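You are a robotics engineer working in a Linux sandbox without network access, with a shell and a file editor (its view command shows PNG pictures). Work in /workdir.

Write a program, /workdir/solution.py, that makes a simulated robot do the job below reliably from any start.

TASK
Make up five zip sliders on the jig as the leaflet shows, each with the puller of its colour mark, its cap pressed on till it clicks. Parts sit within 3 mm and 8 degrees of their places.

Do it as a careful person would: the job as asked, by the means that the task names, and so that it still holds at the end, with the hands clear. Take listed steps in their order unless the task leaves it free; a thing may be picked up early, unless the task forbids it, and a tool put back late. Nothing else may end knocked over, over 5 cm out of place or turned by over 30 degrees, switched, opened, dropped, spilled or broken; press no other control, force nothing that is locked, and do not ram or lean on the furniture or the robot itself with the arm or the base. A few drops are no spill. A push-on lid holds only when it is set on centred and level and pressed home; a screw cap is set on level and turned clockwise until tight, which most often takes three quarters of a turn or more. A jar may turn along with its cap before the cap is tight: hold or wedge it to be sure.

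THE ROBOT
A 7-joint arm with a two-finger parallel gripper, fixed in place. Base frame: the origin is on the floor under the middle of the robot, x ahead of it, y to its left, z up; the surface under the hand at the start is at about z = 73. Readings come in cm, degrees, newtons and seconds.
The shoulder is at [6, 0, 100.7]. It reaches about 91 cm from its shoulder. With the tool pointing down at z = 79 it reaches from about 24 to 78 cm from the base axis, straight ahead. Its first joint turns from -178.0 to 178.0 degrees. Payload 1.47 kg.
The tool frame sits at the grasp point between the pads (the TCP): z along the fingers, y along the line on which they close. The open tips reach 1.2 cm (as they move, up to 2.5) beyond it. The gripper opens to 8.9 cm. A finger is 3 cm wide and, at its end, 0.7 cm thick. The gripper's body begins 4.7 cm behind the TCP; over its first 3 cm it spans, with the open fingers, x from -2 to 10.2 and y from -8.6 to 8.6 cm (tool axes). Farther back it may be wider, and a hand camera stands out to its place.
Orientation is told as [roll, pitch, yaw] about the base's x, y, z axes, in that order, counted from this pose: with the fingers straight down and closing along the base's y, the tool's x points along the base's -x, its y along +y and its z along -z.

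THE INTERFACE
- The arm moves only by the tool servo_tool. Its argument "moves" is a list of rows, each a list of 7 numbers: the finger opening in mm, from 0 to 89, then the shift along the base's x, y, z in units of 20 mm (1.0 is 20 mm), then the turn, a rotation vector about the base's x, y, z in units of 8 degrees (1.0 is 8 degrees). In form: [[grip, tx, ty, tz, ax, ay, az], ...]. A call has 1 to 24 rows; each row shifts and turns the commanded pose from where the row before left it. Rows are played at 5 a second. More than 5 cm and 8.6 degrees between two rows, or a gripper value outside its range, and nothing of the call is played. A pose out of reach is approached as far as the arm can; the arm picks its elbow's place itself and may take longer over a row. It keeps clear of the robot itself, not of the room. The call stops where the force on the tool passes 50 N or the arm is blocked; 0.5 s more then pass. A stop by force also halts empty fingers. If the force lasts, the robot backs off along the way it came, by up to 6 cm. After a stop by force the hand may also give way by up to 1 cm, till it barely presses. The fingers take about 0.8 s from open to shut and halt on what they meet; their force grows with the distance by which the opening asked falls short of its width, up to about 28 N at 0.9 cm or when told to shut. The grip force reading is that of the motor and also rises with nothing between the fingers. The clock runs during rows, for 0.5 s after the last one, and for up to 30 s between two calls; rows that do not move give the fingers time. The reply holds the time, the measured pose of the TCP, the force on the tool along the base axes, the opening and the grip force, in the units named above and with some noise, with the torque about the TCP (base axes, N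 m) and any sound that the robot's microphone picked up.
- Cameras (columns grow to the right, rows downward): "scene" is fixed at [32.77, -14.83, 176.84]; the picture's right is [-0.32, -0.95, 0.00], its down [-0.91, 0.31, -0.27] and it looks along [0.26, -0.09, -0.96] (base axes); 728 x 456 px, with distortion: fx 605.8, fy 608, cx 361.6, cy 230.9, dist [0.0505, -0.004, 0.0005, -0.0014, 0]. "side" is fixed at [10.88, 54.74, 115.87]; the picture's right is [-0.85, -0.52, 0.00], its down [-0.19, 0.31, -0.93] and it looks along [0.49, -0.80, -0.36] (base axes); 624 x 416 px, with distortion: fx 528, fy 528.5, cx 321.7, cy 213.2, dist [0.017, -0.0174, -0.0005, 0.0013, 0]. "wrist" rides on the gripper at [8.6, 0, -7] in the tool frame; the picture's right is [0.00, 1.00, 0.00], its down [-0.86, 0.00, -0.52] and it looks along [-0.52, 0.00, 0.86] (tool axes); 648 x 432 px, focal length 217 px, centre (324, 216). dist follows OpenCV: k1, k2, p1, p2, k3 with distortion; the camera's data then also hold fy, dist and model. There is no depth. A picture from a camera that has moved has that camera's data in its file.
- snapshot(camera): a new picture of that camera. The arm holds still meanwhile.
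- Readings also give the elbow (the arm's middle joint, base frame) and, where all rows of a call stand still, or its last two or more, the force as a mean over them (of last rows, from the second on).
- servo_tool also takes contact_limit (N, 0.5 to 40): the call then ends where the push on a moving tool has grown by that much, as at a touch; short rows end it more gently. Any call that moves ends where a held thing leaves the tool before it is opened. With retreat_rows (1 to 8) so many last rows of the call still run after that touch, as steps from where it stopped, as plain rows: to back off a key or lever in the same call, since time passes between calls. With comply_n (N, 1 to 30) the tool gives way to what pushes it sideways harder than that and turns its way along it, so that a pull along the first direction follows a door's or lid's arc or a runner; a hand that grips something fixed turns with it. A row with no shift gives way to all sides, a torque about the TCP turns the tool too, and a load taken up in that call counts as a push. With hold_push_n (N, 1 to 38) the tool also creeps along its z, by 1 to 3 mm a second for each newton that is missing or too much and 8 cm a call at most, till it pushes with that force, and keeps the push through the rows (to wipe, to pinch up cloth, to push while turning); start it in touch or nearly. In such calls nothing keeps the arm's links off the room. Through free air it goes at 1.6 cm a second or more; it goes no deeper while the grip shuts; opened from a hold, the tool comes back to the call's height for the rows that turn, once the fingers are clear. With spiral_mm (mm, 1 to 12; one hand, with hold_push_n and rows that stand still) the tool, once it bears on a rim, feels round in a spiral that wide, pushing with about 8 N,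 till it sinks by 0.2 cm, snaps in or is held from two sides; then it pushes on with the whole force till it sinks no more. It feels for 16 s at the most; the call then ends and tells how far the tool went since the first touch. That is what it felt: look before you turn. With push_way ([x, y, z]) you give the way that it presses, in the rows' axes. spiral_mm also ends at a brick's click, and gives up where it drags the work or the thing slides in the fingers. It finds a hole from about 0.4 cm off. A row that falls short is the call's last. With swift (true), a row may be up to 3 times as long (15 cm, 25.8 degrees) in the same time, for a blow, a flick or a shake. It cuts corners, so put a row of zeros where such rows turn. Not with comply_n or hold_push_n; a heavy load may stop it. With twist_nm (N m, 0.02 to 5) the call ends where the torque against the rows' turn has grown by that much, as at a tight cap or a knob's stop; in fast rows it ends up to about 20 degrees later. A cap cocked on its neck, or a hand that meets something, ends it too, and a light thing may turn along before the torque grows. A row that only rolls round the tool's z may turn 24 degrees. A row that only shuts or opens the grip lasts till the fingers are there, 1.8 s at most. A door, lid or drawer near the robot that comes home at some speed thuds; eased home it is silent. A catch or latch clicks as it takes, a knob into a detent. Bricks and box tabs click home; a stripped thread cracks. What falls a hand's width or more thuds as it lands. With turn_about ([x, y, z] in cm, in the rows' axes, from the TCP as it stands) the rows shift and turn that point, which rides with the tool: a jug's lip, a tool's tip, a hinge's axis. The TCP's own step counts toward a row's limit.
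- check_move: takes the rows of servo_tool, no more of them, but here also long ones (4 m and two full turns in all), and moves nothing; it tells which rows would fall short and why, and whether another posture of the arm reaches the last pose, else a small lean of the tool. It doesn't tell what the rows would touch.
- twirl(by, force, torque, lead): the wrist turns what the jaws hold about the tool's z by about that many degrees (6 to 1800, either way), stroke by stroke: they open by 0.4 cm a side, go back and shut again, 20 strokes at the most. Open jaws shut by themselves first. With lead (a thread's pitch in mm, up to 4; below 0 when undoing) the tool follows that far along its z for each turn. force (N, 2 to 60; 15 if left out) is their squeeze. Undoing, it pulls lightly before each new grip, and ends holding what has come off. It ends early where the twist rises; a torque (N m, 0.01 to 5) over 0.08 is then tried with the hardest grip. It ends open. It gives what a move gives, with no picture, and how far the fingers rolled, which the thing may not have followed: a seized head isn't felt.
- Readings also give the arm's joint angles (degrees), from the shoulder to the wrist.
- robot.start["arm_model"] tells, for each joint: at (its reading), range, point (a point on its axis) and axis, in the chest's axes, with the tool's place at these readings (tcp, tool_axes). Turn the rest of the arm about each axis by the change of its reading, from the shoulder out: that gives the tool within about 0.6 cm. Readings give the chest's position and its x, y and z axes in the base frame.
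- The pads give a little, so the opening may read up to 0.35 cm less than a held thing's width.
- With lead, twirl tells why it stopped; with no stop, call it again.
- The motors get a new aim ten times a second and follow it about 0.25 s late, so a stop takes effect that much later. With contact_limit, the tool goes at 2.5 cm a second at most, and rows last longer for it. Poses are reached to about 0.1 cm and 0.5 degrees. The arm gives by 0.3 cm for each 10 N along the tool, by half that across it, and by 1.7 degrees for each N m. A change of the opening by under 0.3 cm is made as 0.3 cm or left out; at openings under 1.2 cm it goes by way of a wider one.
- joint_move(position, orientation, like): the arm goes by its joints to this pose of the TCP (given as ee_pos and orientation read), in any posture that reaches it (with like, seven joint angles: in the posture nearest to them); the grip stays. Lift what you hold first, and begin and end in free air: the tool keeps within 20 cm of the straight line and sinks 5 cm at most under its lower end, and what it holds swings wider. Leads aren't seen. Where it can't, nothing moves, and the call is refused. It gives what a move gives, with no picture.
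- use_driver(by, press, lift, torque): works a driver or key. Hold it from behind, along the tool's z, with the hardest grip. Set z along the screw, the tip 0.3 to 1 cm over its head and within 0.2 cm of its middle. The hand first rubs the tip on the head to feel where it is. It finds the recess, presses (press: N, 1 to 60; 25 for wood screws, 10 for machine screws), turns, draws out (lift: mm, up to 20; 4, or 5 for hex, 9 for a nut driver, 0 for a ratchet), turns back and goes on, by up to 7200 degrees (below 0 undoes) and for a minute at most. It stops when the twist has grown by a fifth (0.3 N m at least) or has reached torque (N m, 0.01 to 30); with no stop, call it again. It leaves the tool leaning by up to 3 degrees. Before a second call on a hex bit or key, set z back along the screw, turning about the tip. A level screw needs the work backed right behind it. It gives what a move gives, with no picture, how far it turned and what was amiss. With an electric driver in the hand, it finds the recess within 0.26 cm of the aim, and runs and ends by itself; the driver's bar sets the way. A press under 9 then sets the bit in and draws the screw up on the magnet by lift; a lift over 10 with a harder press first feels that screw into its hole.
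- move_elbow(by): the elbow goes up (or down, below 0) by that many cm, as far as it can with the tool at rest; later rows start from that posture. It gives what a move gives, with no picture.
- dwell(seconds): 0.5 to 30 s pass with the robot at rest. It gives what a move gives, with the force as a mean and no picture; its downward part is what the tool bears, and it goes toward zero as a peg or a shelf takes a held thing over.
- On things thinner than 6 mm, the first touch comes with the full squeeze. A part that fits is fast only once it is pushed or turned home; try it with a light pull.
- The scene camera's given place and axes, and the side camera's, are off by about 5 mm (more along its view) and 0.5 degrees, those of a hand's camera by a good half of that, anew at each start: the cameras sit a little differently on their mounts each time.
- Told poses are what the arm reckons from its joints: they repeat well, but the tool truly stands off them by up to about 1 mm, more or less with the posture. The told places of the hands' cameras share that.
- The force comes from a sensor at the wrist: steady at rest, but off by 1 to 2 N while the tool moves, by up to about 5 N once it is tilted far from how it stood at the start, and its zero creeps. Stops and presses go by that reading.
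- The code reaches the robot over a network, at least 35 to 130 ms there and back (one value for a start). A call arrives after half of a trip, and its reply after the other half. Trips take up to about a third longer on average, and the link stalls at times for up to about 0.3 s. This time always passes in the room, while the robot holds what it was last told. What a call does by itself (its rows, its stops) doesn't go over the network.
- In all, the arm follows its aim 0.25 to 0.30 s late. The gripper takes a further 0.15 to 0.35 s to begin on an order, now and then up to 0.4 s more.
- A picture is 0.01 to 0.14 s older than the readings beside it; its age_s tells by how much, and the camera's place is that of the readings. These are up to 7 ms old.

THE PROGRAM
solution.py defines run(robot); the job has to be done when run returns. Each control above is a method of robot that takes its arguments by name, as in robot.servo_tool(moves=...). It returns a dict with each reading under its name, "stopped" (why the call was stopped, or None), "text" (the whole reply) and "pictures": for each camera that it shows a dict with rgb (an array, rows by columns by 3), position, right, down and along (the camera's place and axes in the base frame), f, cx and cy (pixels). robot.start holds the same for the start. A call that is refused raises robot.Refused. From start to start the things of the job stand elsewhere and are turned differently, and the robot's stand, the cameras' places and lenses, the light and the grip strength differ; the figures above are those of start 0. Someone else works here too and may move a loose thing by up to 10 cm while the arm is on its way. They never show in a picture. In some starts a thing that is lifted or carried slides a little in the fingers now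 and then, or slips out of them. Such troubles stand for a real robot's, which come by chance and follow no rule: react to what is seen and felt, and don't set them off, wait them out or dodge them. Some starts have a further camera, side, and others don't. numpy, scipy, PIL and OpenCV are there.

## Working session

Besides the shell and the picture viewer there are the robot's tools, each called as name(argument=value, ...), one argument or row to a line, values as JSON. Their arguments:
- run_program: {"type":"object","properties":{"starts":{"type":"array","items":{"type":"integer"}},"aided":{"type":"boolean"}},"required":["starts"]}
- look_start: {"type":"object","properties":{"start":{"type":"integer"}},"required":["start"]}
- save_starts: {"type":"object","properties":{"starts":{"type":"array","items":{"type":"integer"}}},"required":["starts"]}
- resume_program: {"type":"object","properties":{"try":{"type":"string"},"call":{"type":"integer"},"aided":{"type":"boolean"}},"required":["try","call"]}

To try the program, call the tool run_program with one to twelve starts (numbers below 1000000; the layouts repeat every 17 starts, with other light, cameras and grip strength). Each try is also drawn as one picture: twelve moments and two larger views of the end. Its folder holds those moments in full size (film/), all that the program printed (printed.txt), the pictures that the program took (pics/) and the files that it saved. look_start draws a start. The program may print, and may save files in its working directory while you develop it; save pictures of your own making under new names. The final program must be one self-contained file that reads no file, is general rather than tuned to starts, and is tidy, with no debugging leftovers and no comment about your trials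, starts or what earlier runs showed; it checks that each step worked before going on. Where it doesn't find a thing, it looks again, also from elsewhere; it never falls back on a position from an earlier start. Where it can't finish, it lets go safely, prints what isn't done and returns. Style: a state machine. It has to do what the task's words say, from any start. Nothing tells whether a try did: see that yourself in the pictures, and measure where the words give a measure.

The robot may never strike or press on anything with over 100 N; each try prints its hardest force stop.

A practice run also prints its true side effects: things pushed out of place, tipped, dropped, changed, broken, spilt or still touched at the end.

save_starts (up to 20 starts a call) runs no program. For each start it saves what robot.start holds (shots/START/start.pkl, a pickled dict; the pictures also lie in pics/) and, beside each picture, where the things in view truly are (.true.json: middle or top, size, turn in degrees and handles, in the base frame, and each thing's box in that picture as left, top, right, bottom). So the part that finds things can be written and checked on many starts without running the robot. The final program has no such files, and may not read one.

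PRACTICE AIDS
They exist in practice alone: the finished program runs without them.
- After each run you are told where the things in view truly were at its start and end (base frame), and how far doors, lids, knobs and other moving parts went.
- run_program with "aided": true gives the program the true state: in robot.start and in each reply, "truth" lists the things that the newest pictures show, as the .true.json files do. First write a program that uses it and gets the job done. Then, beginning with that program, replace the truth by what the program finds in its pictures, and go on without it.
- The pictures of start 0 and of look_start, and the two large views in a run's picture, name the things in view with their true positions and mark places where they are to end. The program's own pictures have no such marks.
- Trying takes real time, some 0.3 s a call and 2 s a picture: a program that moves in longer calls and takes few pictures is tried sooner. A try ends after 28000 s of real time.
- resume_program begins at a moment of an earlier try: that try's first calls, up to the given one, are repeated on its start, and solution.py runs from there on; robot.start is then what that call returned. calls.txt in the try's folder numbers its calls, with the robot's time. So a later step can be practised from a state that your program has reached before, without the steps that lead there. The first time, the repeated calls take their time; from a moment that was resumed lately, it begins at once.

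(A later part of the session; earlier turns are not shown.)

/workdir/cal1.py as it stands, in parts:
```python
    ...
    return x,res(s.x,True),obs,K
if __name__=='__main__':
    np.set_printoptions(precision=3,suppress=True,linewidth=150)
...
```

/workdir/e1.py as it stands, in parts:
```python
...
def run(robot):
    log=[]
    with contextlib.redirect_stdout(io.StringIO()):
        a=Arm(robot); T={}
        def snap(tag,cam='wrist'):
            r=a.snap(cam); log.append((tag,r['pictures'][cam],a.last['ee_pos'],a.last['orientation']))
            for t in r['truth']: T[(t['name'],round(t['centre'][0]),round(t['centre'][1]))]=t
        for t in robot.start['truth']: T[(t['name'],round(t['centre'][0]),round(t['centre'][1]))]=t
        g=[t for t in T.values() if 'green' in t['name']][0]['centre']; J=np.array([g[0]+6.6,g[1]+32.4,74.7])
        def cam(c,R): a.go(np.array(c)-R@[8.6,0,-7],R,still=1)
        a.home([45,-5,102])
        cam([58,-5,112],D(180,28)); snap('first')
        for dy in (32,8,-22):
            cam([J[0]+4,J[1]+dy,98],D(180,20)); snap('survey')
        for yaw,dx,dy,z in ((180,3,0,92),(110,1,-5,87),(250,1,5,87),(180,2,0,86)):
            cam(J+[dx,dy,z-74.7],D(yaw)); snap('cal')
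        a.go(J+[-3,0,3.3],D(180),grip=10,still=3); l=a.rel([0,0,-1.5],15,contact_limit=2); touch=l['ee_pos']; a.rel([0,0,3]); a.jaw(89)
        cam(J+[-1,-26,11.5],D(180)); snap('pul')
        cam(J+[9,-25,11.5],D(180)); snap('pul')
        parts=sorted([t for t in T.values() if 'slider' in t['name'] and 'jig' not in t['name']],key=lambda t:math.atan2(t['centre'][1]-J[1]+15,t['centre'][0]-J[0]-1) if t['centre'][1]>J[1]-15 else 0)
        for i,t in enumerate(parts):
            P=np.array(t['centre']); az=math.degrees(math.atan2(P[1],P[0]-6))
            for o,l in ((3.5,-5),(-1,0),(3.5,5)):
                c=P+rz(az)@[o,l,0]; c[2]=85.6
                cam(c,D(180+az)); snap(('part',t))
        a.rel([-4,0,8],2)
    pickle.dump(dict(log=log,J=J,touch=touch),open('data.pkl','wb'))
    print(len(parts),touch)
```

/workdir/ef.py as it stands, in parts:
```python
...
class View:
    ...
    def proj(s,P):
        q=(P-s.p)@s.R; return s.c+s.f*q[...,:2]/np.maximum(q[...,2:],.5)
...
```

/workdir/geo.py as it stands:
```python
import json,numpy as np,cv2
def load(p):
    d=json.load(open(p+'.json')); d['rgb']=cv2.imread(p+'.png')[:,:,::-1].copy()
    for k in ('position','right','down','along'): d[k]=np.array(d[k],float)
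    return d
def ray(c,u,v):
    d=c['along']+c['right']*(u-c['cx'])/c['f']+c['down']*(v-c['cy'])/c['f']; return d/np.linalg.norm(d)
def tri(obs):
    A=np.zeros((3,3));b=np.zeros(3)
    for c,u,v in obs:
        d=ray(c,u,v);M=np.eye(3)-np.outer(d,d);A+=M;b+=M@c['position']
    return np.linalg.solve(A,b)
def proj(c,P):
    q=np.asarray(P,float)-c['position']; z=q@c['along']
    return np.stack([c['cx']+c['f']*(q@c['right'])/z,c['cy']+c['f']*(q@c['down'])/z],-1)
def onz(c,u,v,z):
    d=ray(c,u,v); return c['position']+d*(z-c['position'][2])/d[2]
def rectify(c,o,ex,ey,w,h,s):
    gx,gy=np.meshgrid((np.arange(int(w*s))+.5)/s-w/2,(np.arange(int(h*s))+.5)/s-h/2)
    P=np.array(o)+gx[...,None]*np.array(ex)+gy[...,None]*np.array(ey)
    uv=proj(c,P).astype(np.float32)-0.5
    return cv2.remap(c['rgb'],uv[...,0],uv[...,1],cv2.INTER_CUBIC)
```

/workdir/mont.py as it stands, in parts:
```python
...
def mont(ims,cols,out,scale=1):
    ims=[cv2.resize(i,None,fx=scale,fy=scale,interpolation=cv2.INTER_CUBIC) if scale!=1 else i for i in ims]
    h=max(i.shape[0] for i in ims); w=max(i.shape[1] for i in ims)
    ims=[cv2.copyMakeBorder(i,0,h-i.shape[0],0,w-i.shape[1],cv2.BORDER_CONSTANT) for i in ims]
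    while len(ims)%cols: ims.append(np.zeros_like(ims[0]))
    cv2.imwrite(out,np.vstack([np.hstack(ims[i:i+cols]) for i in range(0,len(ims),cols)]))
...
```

run_program(
  starts=[2,3,8,13,15,1],
  aided=true,
)

```text
start 2: the program ran to its end; ended at 92 s after 92 calls; force stops 0; side effects: none; picture: runs/007_start2/film.png
truly, at the start (base frame, cm): zip slider middle [70.4, 12.1, 74.8], turned 39.0 degrees; red enamel puller middle [52.7, -38.9, 74.8], turned -87.0 degrees; zip slider middle [59.6, 18.5, 74.8], turned 99.0 degrees; yellow enamel puller middle [63.7, -33.5, 74.8], turned -91.0 degrees; zip slider middle [69.2, 20.2, 74.8], turned -68.0 degrees; green enamel puller middle [52.7, -44.9, 74.8], turned -88.0 degrees; zip slider middle [46.5, -13.9, 74.6], turned 41.0 degrees; blue enamel puller middle [52.7, -33.0, 74.8], turned -90.0 degrees; zip slider middle [62.9, 11.9, 74.8], turned 13.0 degrees; orange enamel puller middle [63.7, -40.4, 74.8], turned -88.0 degrees; slider cap middle [71.7, -0.9, 74.3], turned 134.0 degrees; slider cap middle [45.9, 24.3, 73.5], turned -163.0 degrees; slider cap middle [52.5, 20.6, 74.3], turned -90.0 degrees; slider cap middle [73.6, 6.8, 74.1], turned 122.0 degrees; slider cap middle [53.6, 14.0, 74.3], turned 8.0 degrees; slider jig middle [59.3, -12.5, 74.8], turned -90.0 degrees
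truly, at the end (base frame, cm): zip slider middle [70.4, 12.1, 74.8], turned 39.0 degrees; red enamel puller middle [52.7, -38.9, 74.8], turned -87.0 degrees; zip slider middle [59.6, 18.5, 74.8], turned 99.0 degrees; yellow enamel puller middle [63.7, -33.5, 74.8], turned -91.0 degrees; zip slider middle [69.2, 20.2, 74.8], turned -68.0 degrees; green enamel puller middle [52.7, -44.9, 74.8], turned -88.0 degrees; zip slider middle [46.5, -13.9, 74.6], turned 41.0 degrees; blue enamel puller middle [52.7, -33.0, 74.8], turned -90.0 degrees; zip slider middle [62.9, 11.9, 74.8], turned 13.0 degrees; orange enamel puller middle [63.7, -40.4, 74.8], turned -88.0 degrees; slider cap middle [71.7, -0.9, 74.3], turned 134.0 degrees; slider cap middle [45.9, 24.3, 73.5], turned -163.0 degrees; slider cap middle [52.5, 20.6, 74.3], turned -90.0 degrees; slider cap middle [73.6, 6.8, 74.1], turned 123.0 degrees; slider cap middle [51.4, 6.5, 74.3], turned 5.0 degrees; slider jig middle [59.3, -12.5, 74.8], turned -90.0 degrees
11 [56.3, -12.49, 77.24]

start 3: the program ran to its end; ended at 89 s after 92 calls; force stops 0; side effects: none; picture: runs/007_start3/film.png
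truly, at the start (base frame, cm): zip slider middle [47.3, 31.4, 74.4], turned 34.0 degrees; red enamel puller middle [52.7, -33.9, 74.8], turned -87.0 degrees; zip slider middle [55.3, 31.6, 74.3], turned -167.0 degrees; yellow enamel puller middle [63.7, -28.5, 74.8], turned -91.0 degrees; zip slider middle [71.4, 25.4, 74.8], turned -46.0 degrees; green enamel puller middle [52.7, -39.9, 74.8], turned -88.0 degrees; zip slider middle [47.0, -13.1, 74.8], turned 131.0 degrees; blue enamel puller middle [52.7, -28.0, 74.8], turned -90.0 degrees; zip slider middle [46.1, 9.9, 74.5], turned -106.0 degrees; orange enamel puller middle [63.7, -35.4, 74.8], turned -88.0 degrees; slider cap middle [75.1, 4.1, 73.4], turned 153.0 degrees; slider cap middle [57.0, 26.8, 74.3], turned 175.0 degrees; slider cap middle [58.3, 9.7, 74.3], turned -161.0 degrees; slider cap middle [70.8, -12.4, 74.3], turned -21.0 degrees; slider cap middle [53.6, 12.1, 74.3], turned 13.0 degrees; slider jig middle [59.3, -7.5, 74.8], turned -90.0 degrees
truly, at the end (base frame, cm): zip slider middle [47.3, 31.4, 74.4], turned 34.0 degrees; red enamel puller middle [52.7, -33.9, 74.8], turned -87.0 degrees; zip slider middle [55.3, 31.6, 74.3], turned -167.0 degrees; yellow enamel puller middle [63.7, -28.5, 74.8], turned -91.0 degrees; zip slider middle [71.4, 25.4, 74.8], turned -46.0 degrees; green enamel puller middle [52.7, -39.9, 74.8], turned -88.0 degrees; zip slider middle [47.0, -13.1, 74.8], turned 131.0 degrees; blue enamel puller middle [52.7, -28.0, 74.8], turned -90.0 degrees; zip slider middle [46.1, 9.9, 74.5], turned -106.0 degrees; orange enamel puller middle [63.7, -35.4, 74.8], turned -88.0 degrees; slider cap middle [75.1, 4.1, 73.4], turned 153.0 degrees; slider cap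 middle [57.0, 26.8, 74.3], turned 175.0 degrees; slider cap middle [58.3, 9.7, 74.3], turned -161.0 degrees; slider cap middle [70.8, -12.4, 74.3], turned -21.0 degrees; slider cap middle [53.6, 12.1, 74.3], turned 13.0 degrees; slider jig middle [59.3, -7.5, 74.8], turned -90.0 degrees
11 [56.26, -7.45, 77.19]

start 8: the program ran to its end; ended at 82 s after 92 calls; force stops 0; side effects: none; picture: runs/007_start8/film.png
truly, at the start (base frame, cm): zip slider middle [46.1, -0.7, 74.4], turned -28.0 degrees; red enamel puller middle [52.7, -38.9, 74.8], turned -87.0 degrees; zip slider middle [48.0, -6.0, 74.8], turned -53.0 degrees; yellow enamel puller middle [63.7, -33.5, 74.8], turned -91.0 degrees; zip slider middle [57.6, 15.2, 74.8], turned 56.0 degrees; green enamel puller middle [52.7, -44.9, 74.8], turned -88.0 degrees; zip slider middle [65.0, 23.7, 74.8], turned -110.0 degrees; blue enamel puller middle [52.7, -33.0, 74.8], turned -90.0 degrees; zip slider middle [72.0, 21.3, 74.8], turned -75.0 degrees; orange enamel puller middle [63.7, -40.4, 74.8], turned -88.0 degrees; slider cap middle [75.1, -20.0, 73.4], turned 156.0 degrees; slider cap middle [47.1, 17.1, 74.3], turned 91.0 degrees; slider cap middle [73.6, 12.2, 74.0], turned 93.0 degrees; slider cap middle [69.7, -9.6, 74.3], turned -134.0 degrees; slider cap middle [56.9, 9.0, 74.3], turned -78.0 degrees; slider jig middle [59.3, -12.5, 74.8], turned -90.0 degrees
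truly, at the end (base frame, cm): zip slider middle [46.1, -0.7, 74.4], turned -28.0 degrees; red enamel puller middle [52.7, -38.9, 74.8], turned -87.0 degrees; zip slider middle [48.0, -6.0, 74.8], turned -53.0 degrees; yellow enamel puller middle [63.7, -33.5, 74.8], turned -91.0 degrees; zip slider middle [57.6, 15.2, 74.8], turned 56.0 degrees; green enamel puller middle [52.7, -44.9, 74.8], turned -88.0 degrees; zip slider middle [65.0, 23.7, 74.8], turned -110.0 degrees; blue enamel puller middle [52.7, -33.0, 74.8], turned -90.0 degrees; zip slider middle [72.0, 21.3, 74.8], turned -75.0 degrees; orange enamel puller middle [63.7, -40.4, 74.8], turned -88.0 degrees; slider cap middle [75.1, -20.0, 73.4], turned 156.0 degrees; slider cap middle [47.1, 17.1, 74.3], turned 91.0 degrees; slider cap middle [73.6, 12.2, 74.0], turned 93.0 degrees; slider cap middle [69.7, -9.6, 74.3], turned -134.0 degrees; slider cap middle [56.9, 9.0, 74.3], turned -78.0 degrees; slider jig middle [59.3, -12.5, 74.8], turned -90.0 degrees
11 [56.35, -12.53, 77.23]

start 13: the program ran to its end; ended at 87 s after 92 calls; force stops 0; side effects: none; picture: runs/007_start13/film.png
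truly, at the start (base frame, cm): zip slider middle [56.4, 12.6, 74.8], turned 76.0 degrees; red enamel puller middle [52.7, -38.9, 74.8], turned -87.0 degrees; zip slider middle [46.2, -4.6, 74.5], turned 116.0 degrees; yellow enamel puller middle [63.7, -33.5, 74.8], turned -91.0 degrees; zip slider middle [65.5, 26.4, 74.4], turned 165.0 degrees; green enamel puller middle [52.7, -44.9, 74.8], turned -88.0 degrees; zip slider middle [45.9, 11.0, 74.4], turned 79.0 degrees; blue enamel puller middle [52.7, -33.0, 74.8], turned -90.0 degrees; zip slider middle [50.3, 25.5, 74.6], turned 22.0 degrees; orange enamel puller middle [63.7, -40.4, 74.8], turned -88.0 degrees; slider cap middle [70.1, -5.3, 74.3], turned 161.0 degrees; slider cap middle [46.4, 15.3, 74.0], turned -126.0 degrees; slider cap middle [65.0, 21.4, 74.3], turned 19.0 degrees; slider cap middle [73.7, 5.4, 74.0], turned -88.0 degrees; slider cap middle [71.5, 17.8, 74.3], turned 74.0 degrees; slider jig middle [59.3, -12.5, 74.8], turned -90.0 degrees
truly, at the end (base frame, cm): zip slider middle [56.4, 12.6, 74.8], turned 76.0 degrees; red enamel puller middle [52.7, -38.9, 74.8], turned -87.0 degrees; zip slider middle [46.2, -4.6, 74.5], turned 116.0 degrees; yellow enamel puller middle [63.7, -33.5, 74.8], turned -91.0 degrees; zip slider middle [65.5, 26.4, 74.4], turned 165.0 degrees; green enamel puller middle [52.7, -44.9, 74.8], turned -88.0 degrees; zip slider middle [45.9, 11.0, 74.4], turned 79.0 degrees; blue enamel puller middle [52.7, -33.0, 74.8], turned -90.0 degrees; zip slider middle [50.3, 25.5, 74.6], turned 22.0 degrees; orange enamel puller middle [63.7, -40.4, 74.8], turned -88.0 degrees; slider cap middle [70.1, -5.3, 74.3], turned 161.0 degrees; slider cap middle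 [46.4, 15.3, 74.0], turned -126.0 degrees; slider cap middle [65.0, 21.4, 74.3], turned 19.0 degrees; slider cap middle [73.7, 5.4, 74.0], turned -88.0 degrees; slider cap middle [71.5, 17.8, 74.3], turned 74.0 degrees; slider jig middle [59.3, -12.5, 74.8], turned -90.0 degrees
11 [56.36, -12.46, 77.23]

start 15: the program ran to its end; ended at 82 s after 92 calls; force stops 0; side effects: none; picture: runs/007_start15/film.png
truly, at the start (base frame, cm): zip slider middle [52.2, -1.5, 74.8], turned 60.0 degrees; red enamel puller middle [57.7, -28.9, 74.8], turned -87.0 degrees; zip slider middle [51.4, 35.6, 74.4], turned 138.0 degrees; yellow enamel puller middle [68.7, -23.5, 74.8], turned -91.0 degrees; zip slider middle [68.5, 20.4, 74.8], turned 2.0 degrees; green enamel puller middle [57.7, -34.9, 74.8], turned -88.0 degrees; zip slider middle [51.5, 18.3, 74.6], turned 121.0 degrees; blue enamel puller middle [57.7, -23.0, 74.8], turned -90.0 degrees; zip slider middle [62.3, 27.6, 74.8], turned -168.0 degrees; orange enamel puller middle [68.7, -30.4, 74.8], turned -88.0 degrees; slider cap middle [75.2, 13.1, 74.3], turned -93.0 degrees; slider cap middle [73.9, 19.9, 74.3], turned 76.0 degrees; slider cap middle [52.4, 12.1, 74.3], turned -34.0 degrees; slider cap middle [73.7, -10.1, 74.3], turned 136.0 degrees; slider cap middle [67.6, 36.9, 73.4], turned -76.0 degrees; slider jig middle [64.3, -2.5, 74.8], turned -90.0 degrees
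truly, at the end (base frame, cm): zip slider middle [52.2, -1.5, 74.8], turned 60.0 degrees; red enamel puller middle [57.7, -28.9, 74.8], turned -87.0 degrees; zip slider middle [51.4, 35.6, 74.4], turned 138.0 degrees; yellow enamel puller middle [68.7, -23.5, 74.8], turned -91.0 degrees; zip slider middle [68.5, 20.4, 74.8], turned 2.0 degrees; green enamel puller middle [57.7, -34.9, 74.8], turned -88.0 degrees; zip slider middle [51.5, 18.3, 74.6], turned 121.0 degrees; blue enamel puller middle [57.7, -23.0, 74.8], turned -90.0 degrees; zip slider middle [62.3, 27.6, 74.8], turned -168.0 degrees; orange enamel puller middle [68.7, -30.4, 74.8], turned -88.0 degrees; slider cap middle [75.2, 13.1, 74.3], turned -93.0 degrees; slider cap middle [73.9, 19.9, 74.3], turned 76.0 degrees; slider cap middle [52.4, 12.1, 74.3], turned -34.0 degrees; slider cap middle [73.7, -10.1, 74.3], turned 136.0 degrees; slider cap middle [67.6, 36.9, 73.4], turned -76.0 degrees; slider jig middle [64.3, -2.5, 74.8], turned -90.0 degrees
11 [61.34, -2.46, 77.26]

start 1: the program ran to its end; ended at 85 s after 92 calls; force stops 0; side effects: none; picture: runs/007_start1/film.png
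truly, at the start (base frame, cm): zip slider middle [62.3, 34.1, 74.8], turned -44.0 degrees; red enamel puller middle [57.7, -23.9, 74.8], turned -87.0 degrees; zip slider middle [65.2, 40.7, 74.5], turned -176.0 degrees; yellow enamel puller middle [68.7, -18.5, 74.8], turned -91.0 degrees; zip slider middle [51.4, 9.4, 74.6], turned -108.0 degrees; green enamel puller middle [57.7, -29.9, 74.8], turned -88.0 degrees; zip slider middle [56.3, 24.3, 74.8], turned -66.0 degrees; blue enamel puller middle [57.7, -18.0, 74.8], turned -90.0 degrees; zip slider middle [54.2, 37.2, 74.8], turned 72.0 degrees; orange enamel puller middle [68.7, -25.4, 74.8], turned -88.0 degrees; slider cap middle [67.5, 19.8, 74.3], turned -24.0 degrees; slider cap middle [71.4, 39.7, 74.3], turned 144.0 degrees; slider cap middle [55.0, 30.5, 74.3], turned 135.0 degrees; slider cap middle [77.1, 19.4, 74.3], turned 172.0 degrees; slider cap middle [70.5, 26.1, 74.3], turned -37.0 degrees; slider jig middle [64.3, 2.5, 74.8], turned -90.0 degrees
truly, at the end (base frame, cm): zip slider middle [62.3, 34.1, 74.8], turned -44.0 degrees; red enamel puller middle [57.7, -23.9, 74.8], turned -87.0 degrees; zip slider middle [65.2, 40.7, 74.5], turned -176.0 degrees; yellow enamel puller middle [68.7, -18.5, 74.8], turned -91.0 degrees; zip slider middle [51.4, 9.4, 74.6], turned -108.0 degrees; green enamel puller middle [57.7, -29.9, 74.8], turned -88.0 degrees; zip slider middle [56.3, 24.3, 74.8], turned -66.0 degrees; blue enamel puller middle [57.7, -18.0, 74.8], turned -90.0 degrees; zip slider middle [54.2, 37.2, 74.8], turned 72.0 degrees; orange enamel puller middle [68.7, -25.4, 74.8], turned -88.0 degrees; slider cap middle [67.5, 19.8, 74.3], turned -24.0 degrees; slider cap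 middle [71.4, 39.7, 74.3], turned 144.0 degrees; slider cap middle [55.0, 30.5, 74.3], turned 135.0 degrees; slider cap middle [77.1, 19.4, 74.3], turned 172.0 degrees; slider cap middle [70.5, 26.1, 74.3], turned -37.0 degrees; slider jig middle [64.3, 2.5, 74.8], turned -90.0 degrees
11 [61.31, 2.57, 77.27]
```

```bash
cd /workdir; ls runs
```

```text
002_start0
003_start0
004_start0
005_start0
006_start0
007_start1
007_start13
007_start15
007_start2
007_start3
007_start8
```

```bash
cd /workdir; cat > ds.py <<'E'
import pickle,glob
from ef import *
import cal1
def dataset(run):
    d=pickle.load(open(f'runs/{run}/data.pkl','rb')); out={'J':d['J'],'touch':d['touch'],'parts':[]}
    for tag,pic,p,o in d['log']:
        v=View(pic); v.pic=pic; v.tcp=p; v.ori=o
        if isinstance(tag,str): out.setdefault(tag,[]).append(v)
        elif out['parts'] and out['parts'][-1][0]==tag[1]: out['parts'][-1][1].append(v)
        else: out['parts'].append((tag[1],[v]))
    return out
if __name__=='__main__':
    from mont import mont
    ims=[];sv=[]
    for s in (2,3,13):
        d=dataset(f'007_start{s}')
        print([t['name'] for t,_ in d['parts'] if t['name'] not in('zip slider','slider cap')],[t for t,_ in d['parts'] if t['name'] not in('zip slider','slider cap')])
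        sv+=[v.rgb[:,:,::-1] for v in d['first']+d['survey'][:2]]
    mont(sv,3,'v/a.png',.85)
    for s in (2,3,8,13,15,1):
        d=dataset(f'007_start{s}')
        for t,V in d['parts']:
            if 'cap' in t['name'] and (t['tilt'] or len(ims)<8):
                for v in V:
                    u=v.proj(np.array(t['centre'])); im=cv2.resize(cv2.getRectSubPix(v.rgb[:,:,::-1].copy(),(80,80),tuple(map(float,u))),None,fx=3.4,fy=3.4,interpolation=cv2.INTER_CUBIC)
                    cv2.putText(im,f"{s} T{t['tilt']}",(3,15),0,.5,(0,0,255)); ims.append(im)
    mont(ims,6,'v/b.png')
E
python3 ds.py
```

```text
['slider work board'] [{'name': 'slider work board', 'centre': [60.0, -12.5, 73.8], 'size': [75.0, 26.0, 1.6], 'yaw': -90.0, 'tilt': 0, 'foot_top_z': [73.0, 74.6]}]
['slider work board'] [{'name': 'slider work board', 'centre': [60.0, -7.5, 73.8], 'size': [75.0, 26.0, 1.6], 'yaw': -90.0, 'tilt': 0, 'foot_top_z': [73.0, 74.6]}]
['slider work board'] [{'name': 'slider work board', 'centre': [60.0, -12.5, 73.8], 'size': [75.0, 26.0, 1.6], 'yaw': -90.0, 'tilt': 0, 'foot_top_z': [73.0, 74.6]}]
```

View /workdir/v/a.png

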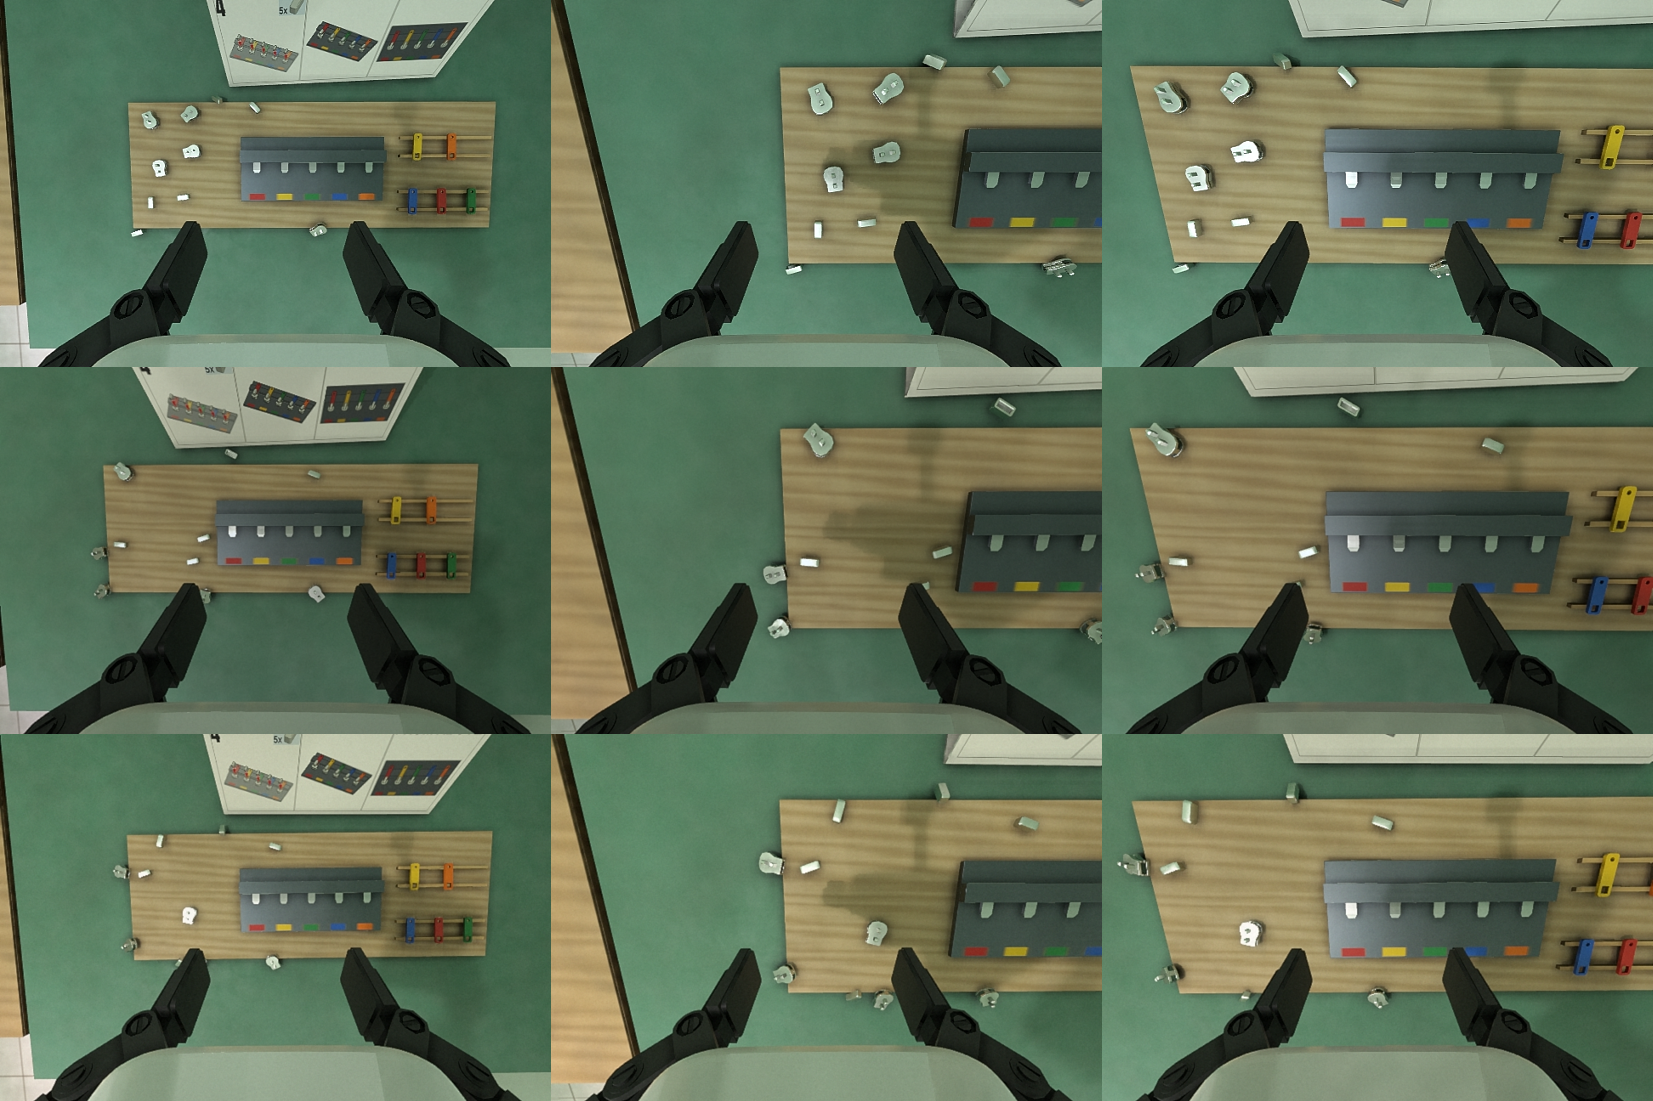

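View /workdir/v/b.png

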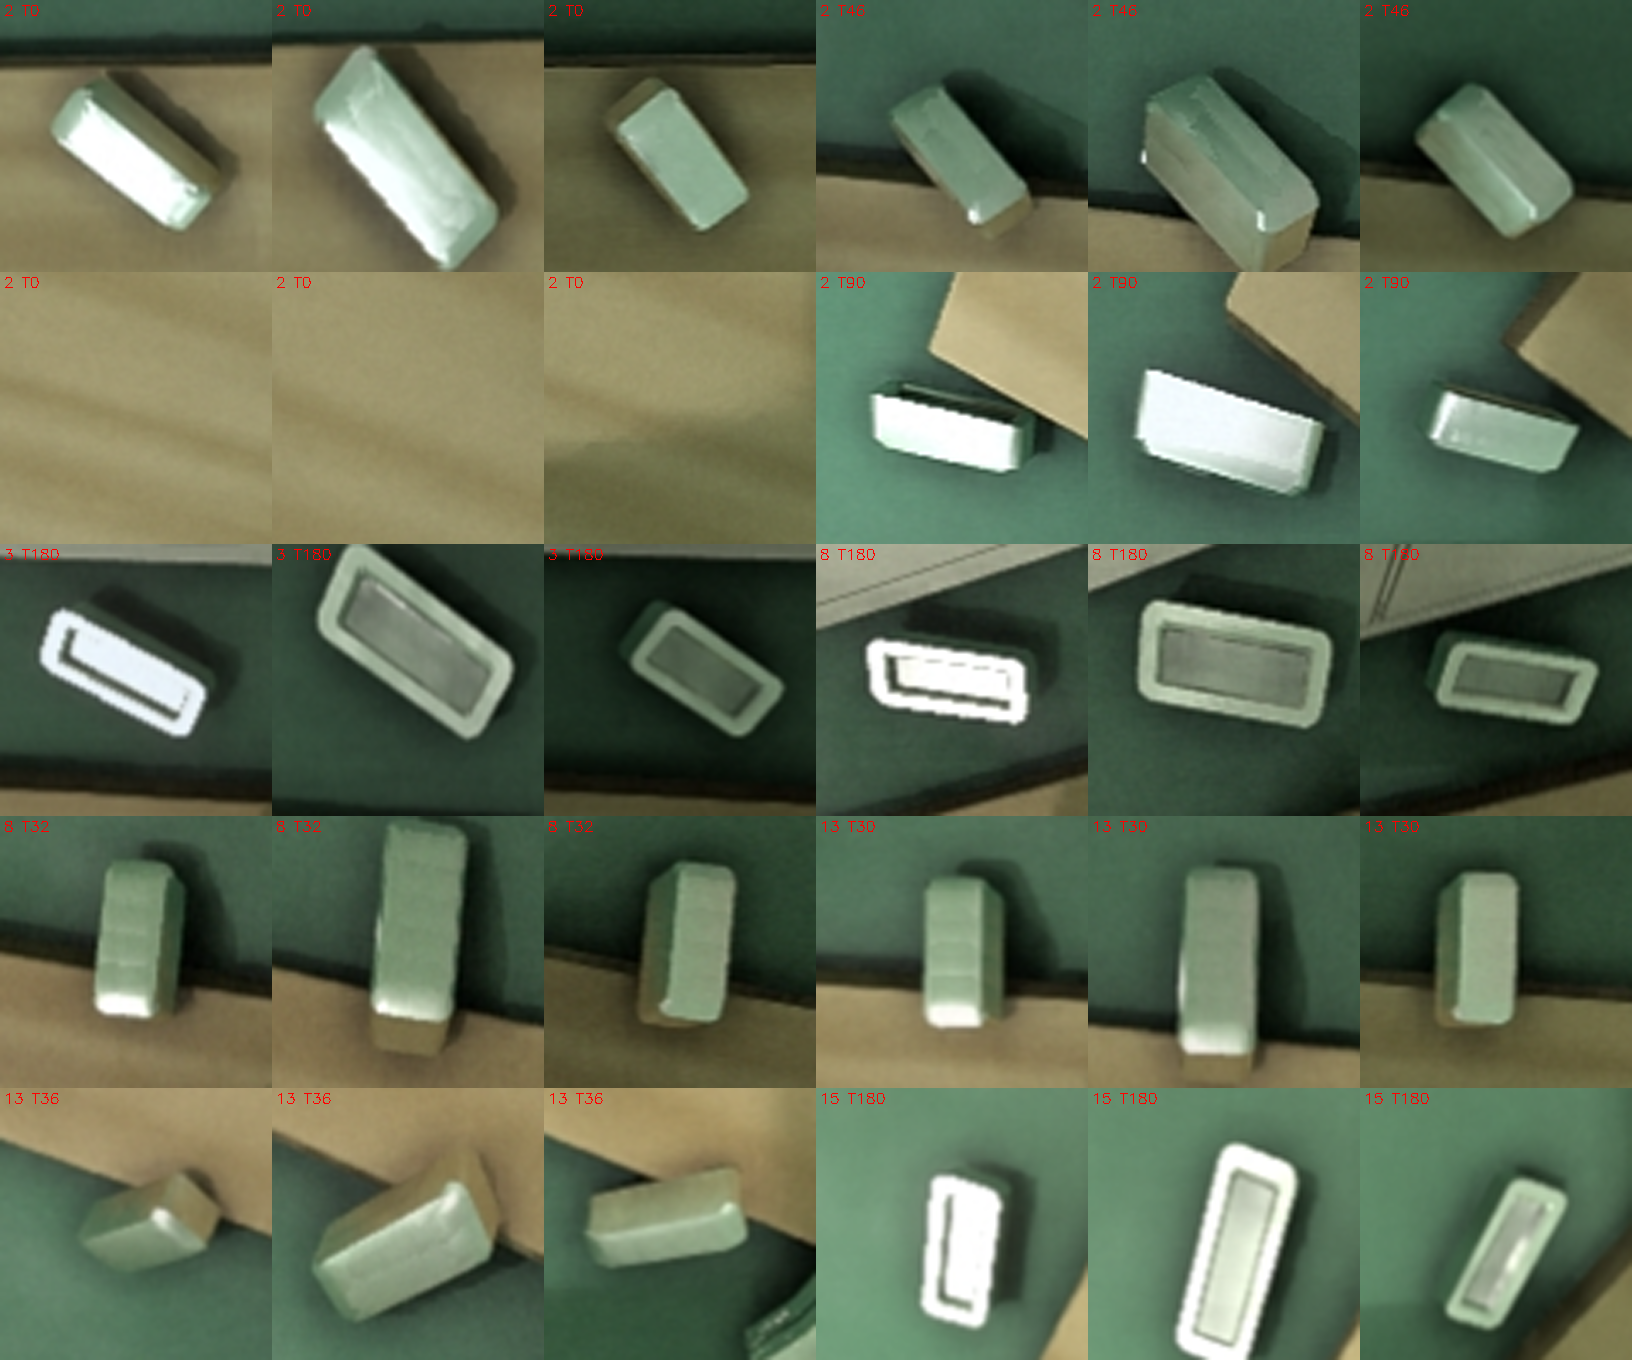

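```bash
cd /workdir; sed -i "s/if 'slider' in t\['name'\] and 'jig' not in t\['name'\]/if t['name'] in ('zip slider','slider cap')/" e1.py; cat lib1.py e1.py > solution.py; cp e1.py collect1.py
```

```text
(no output)
```

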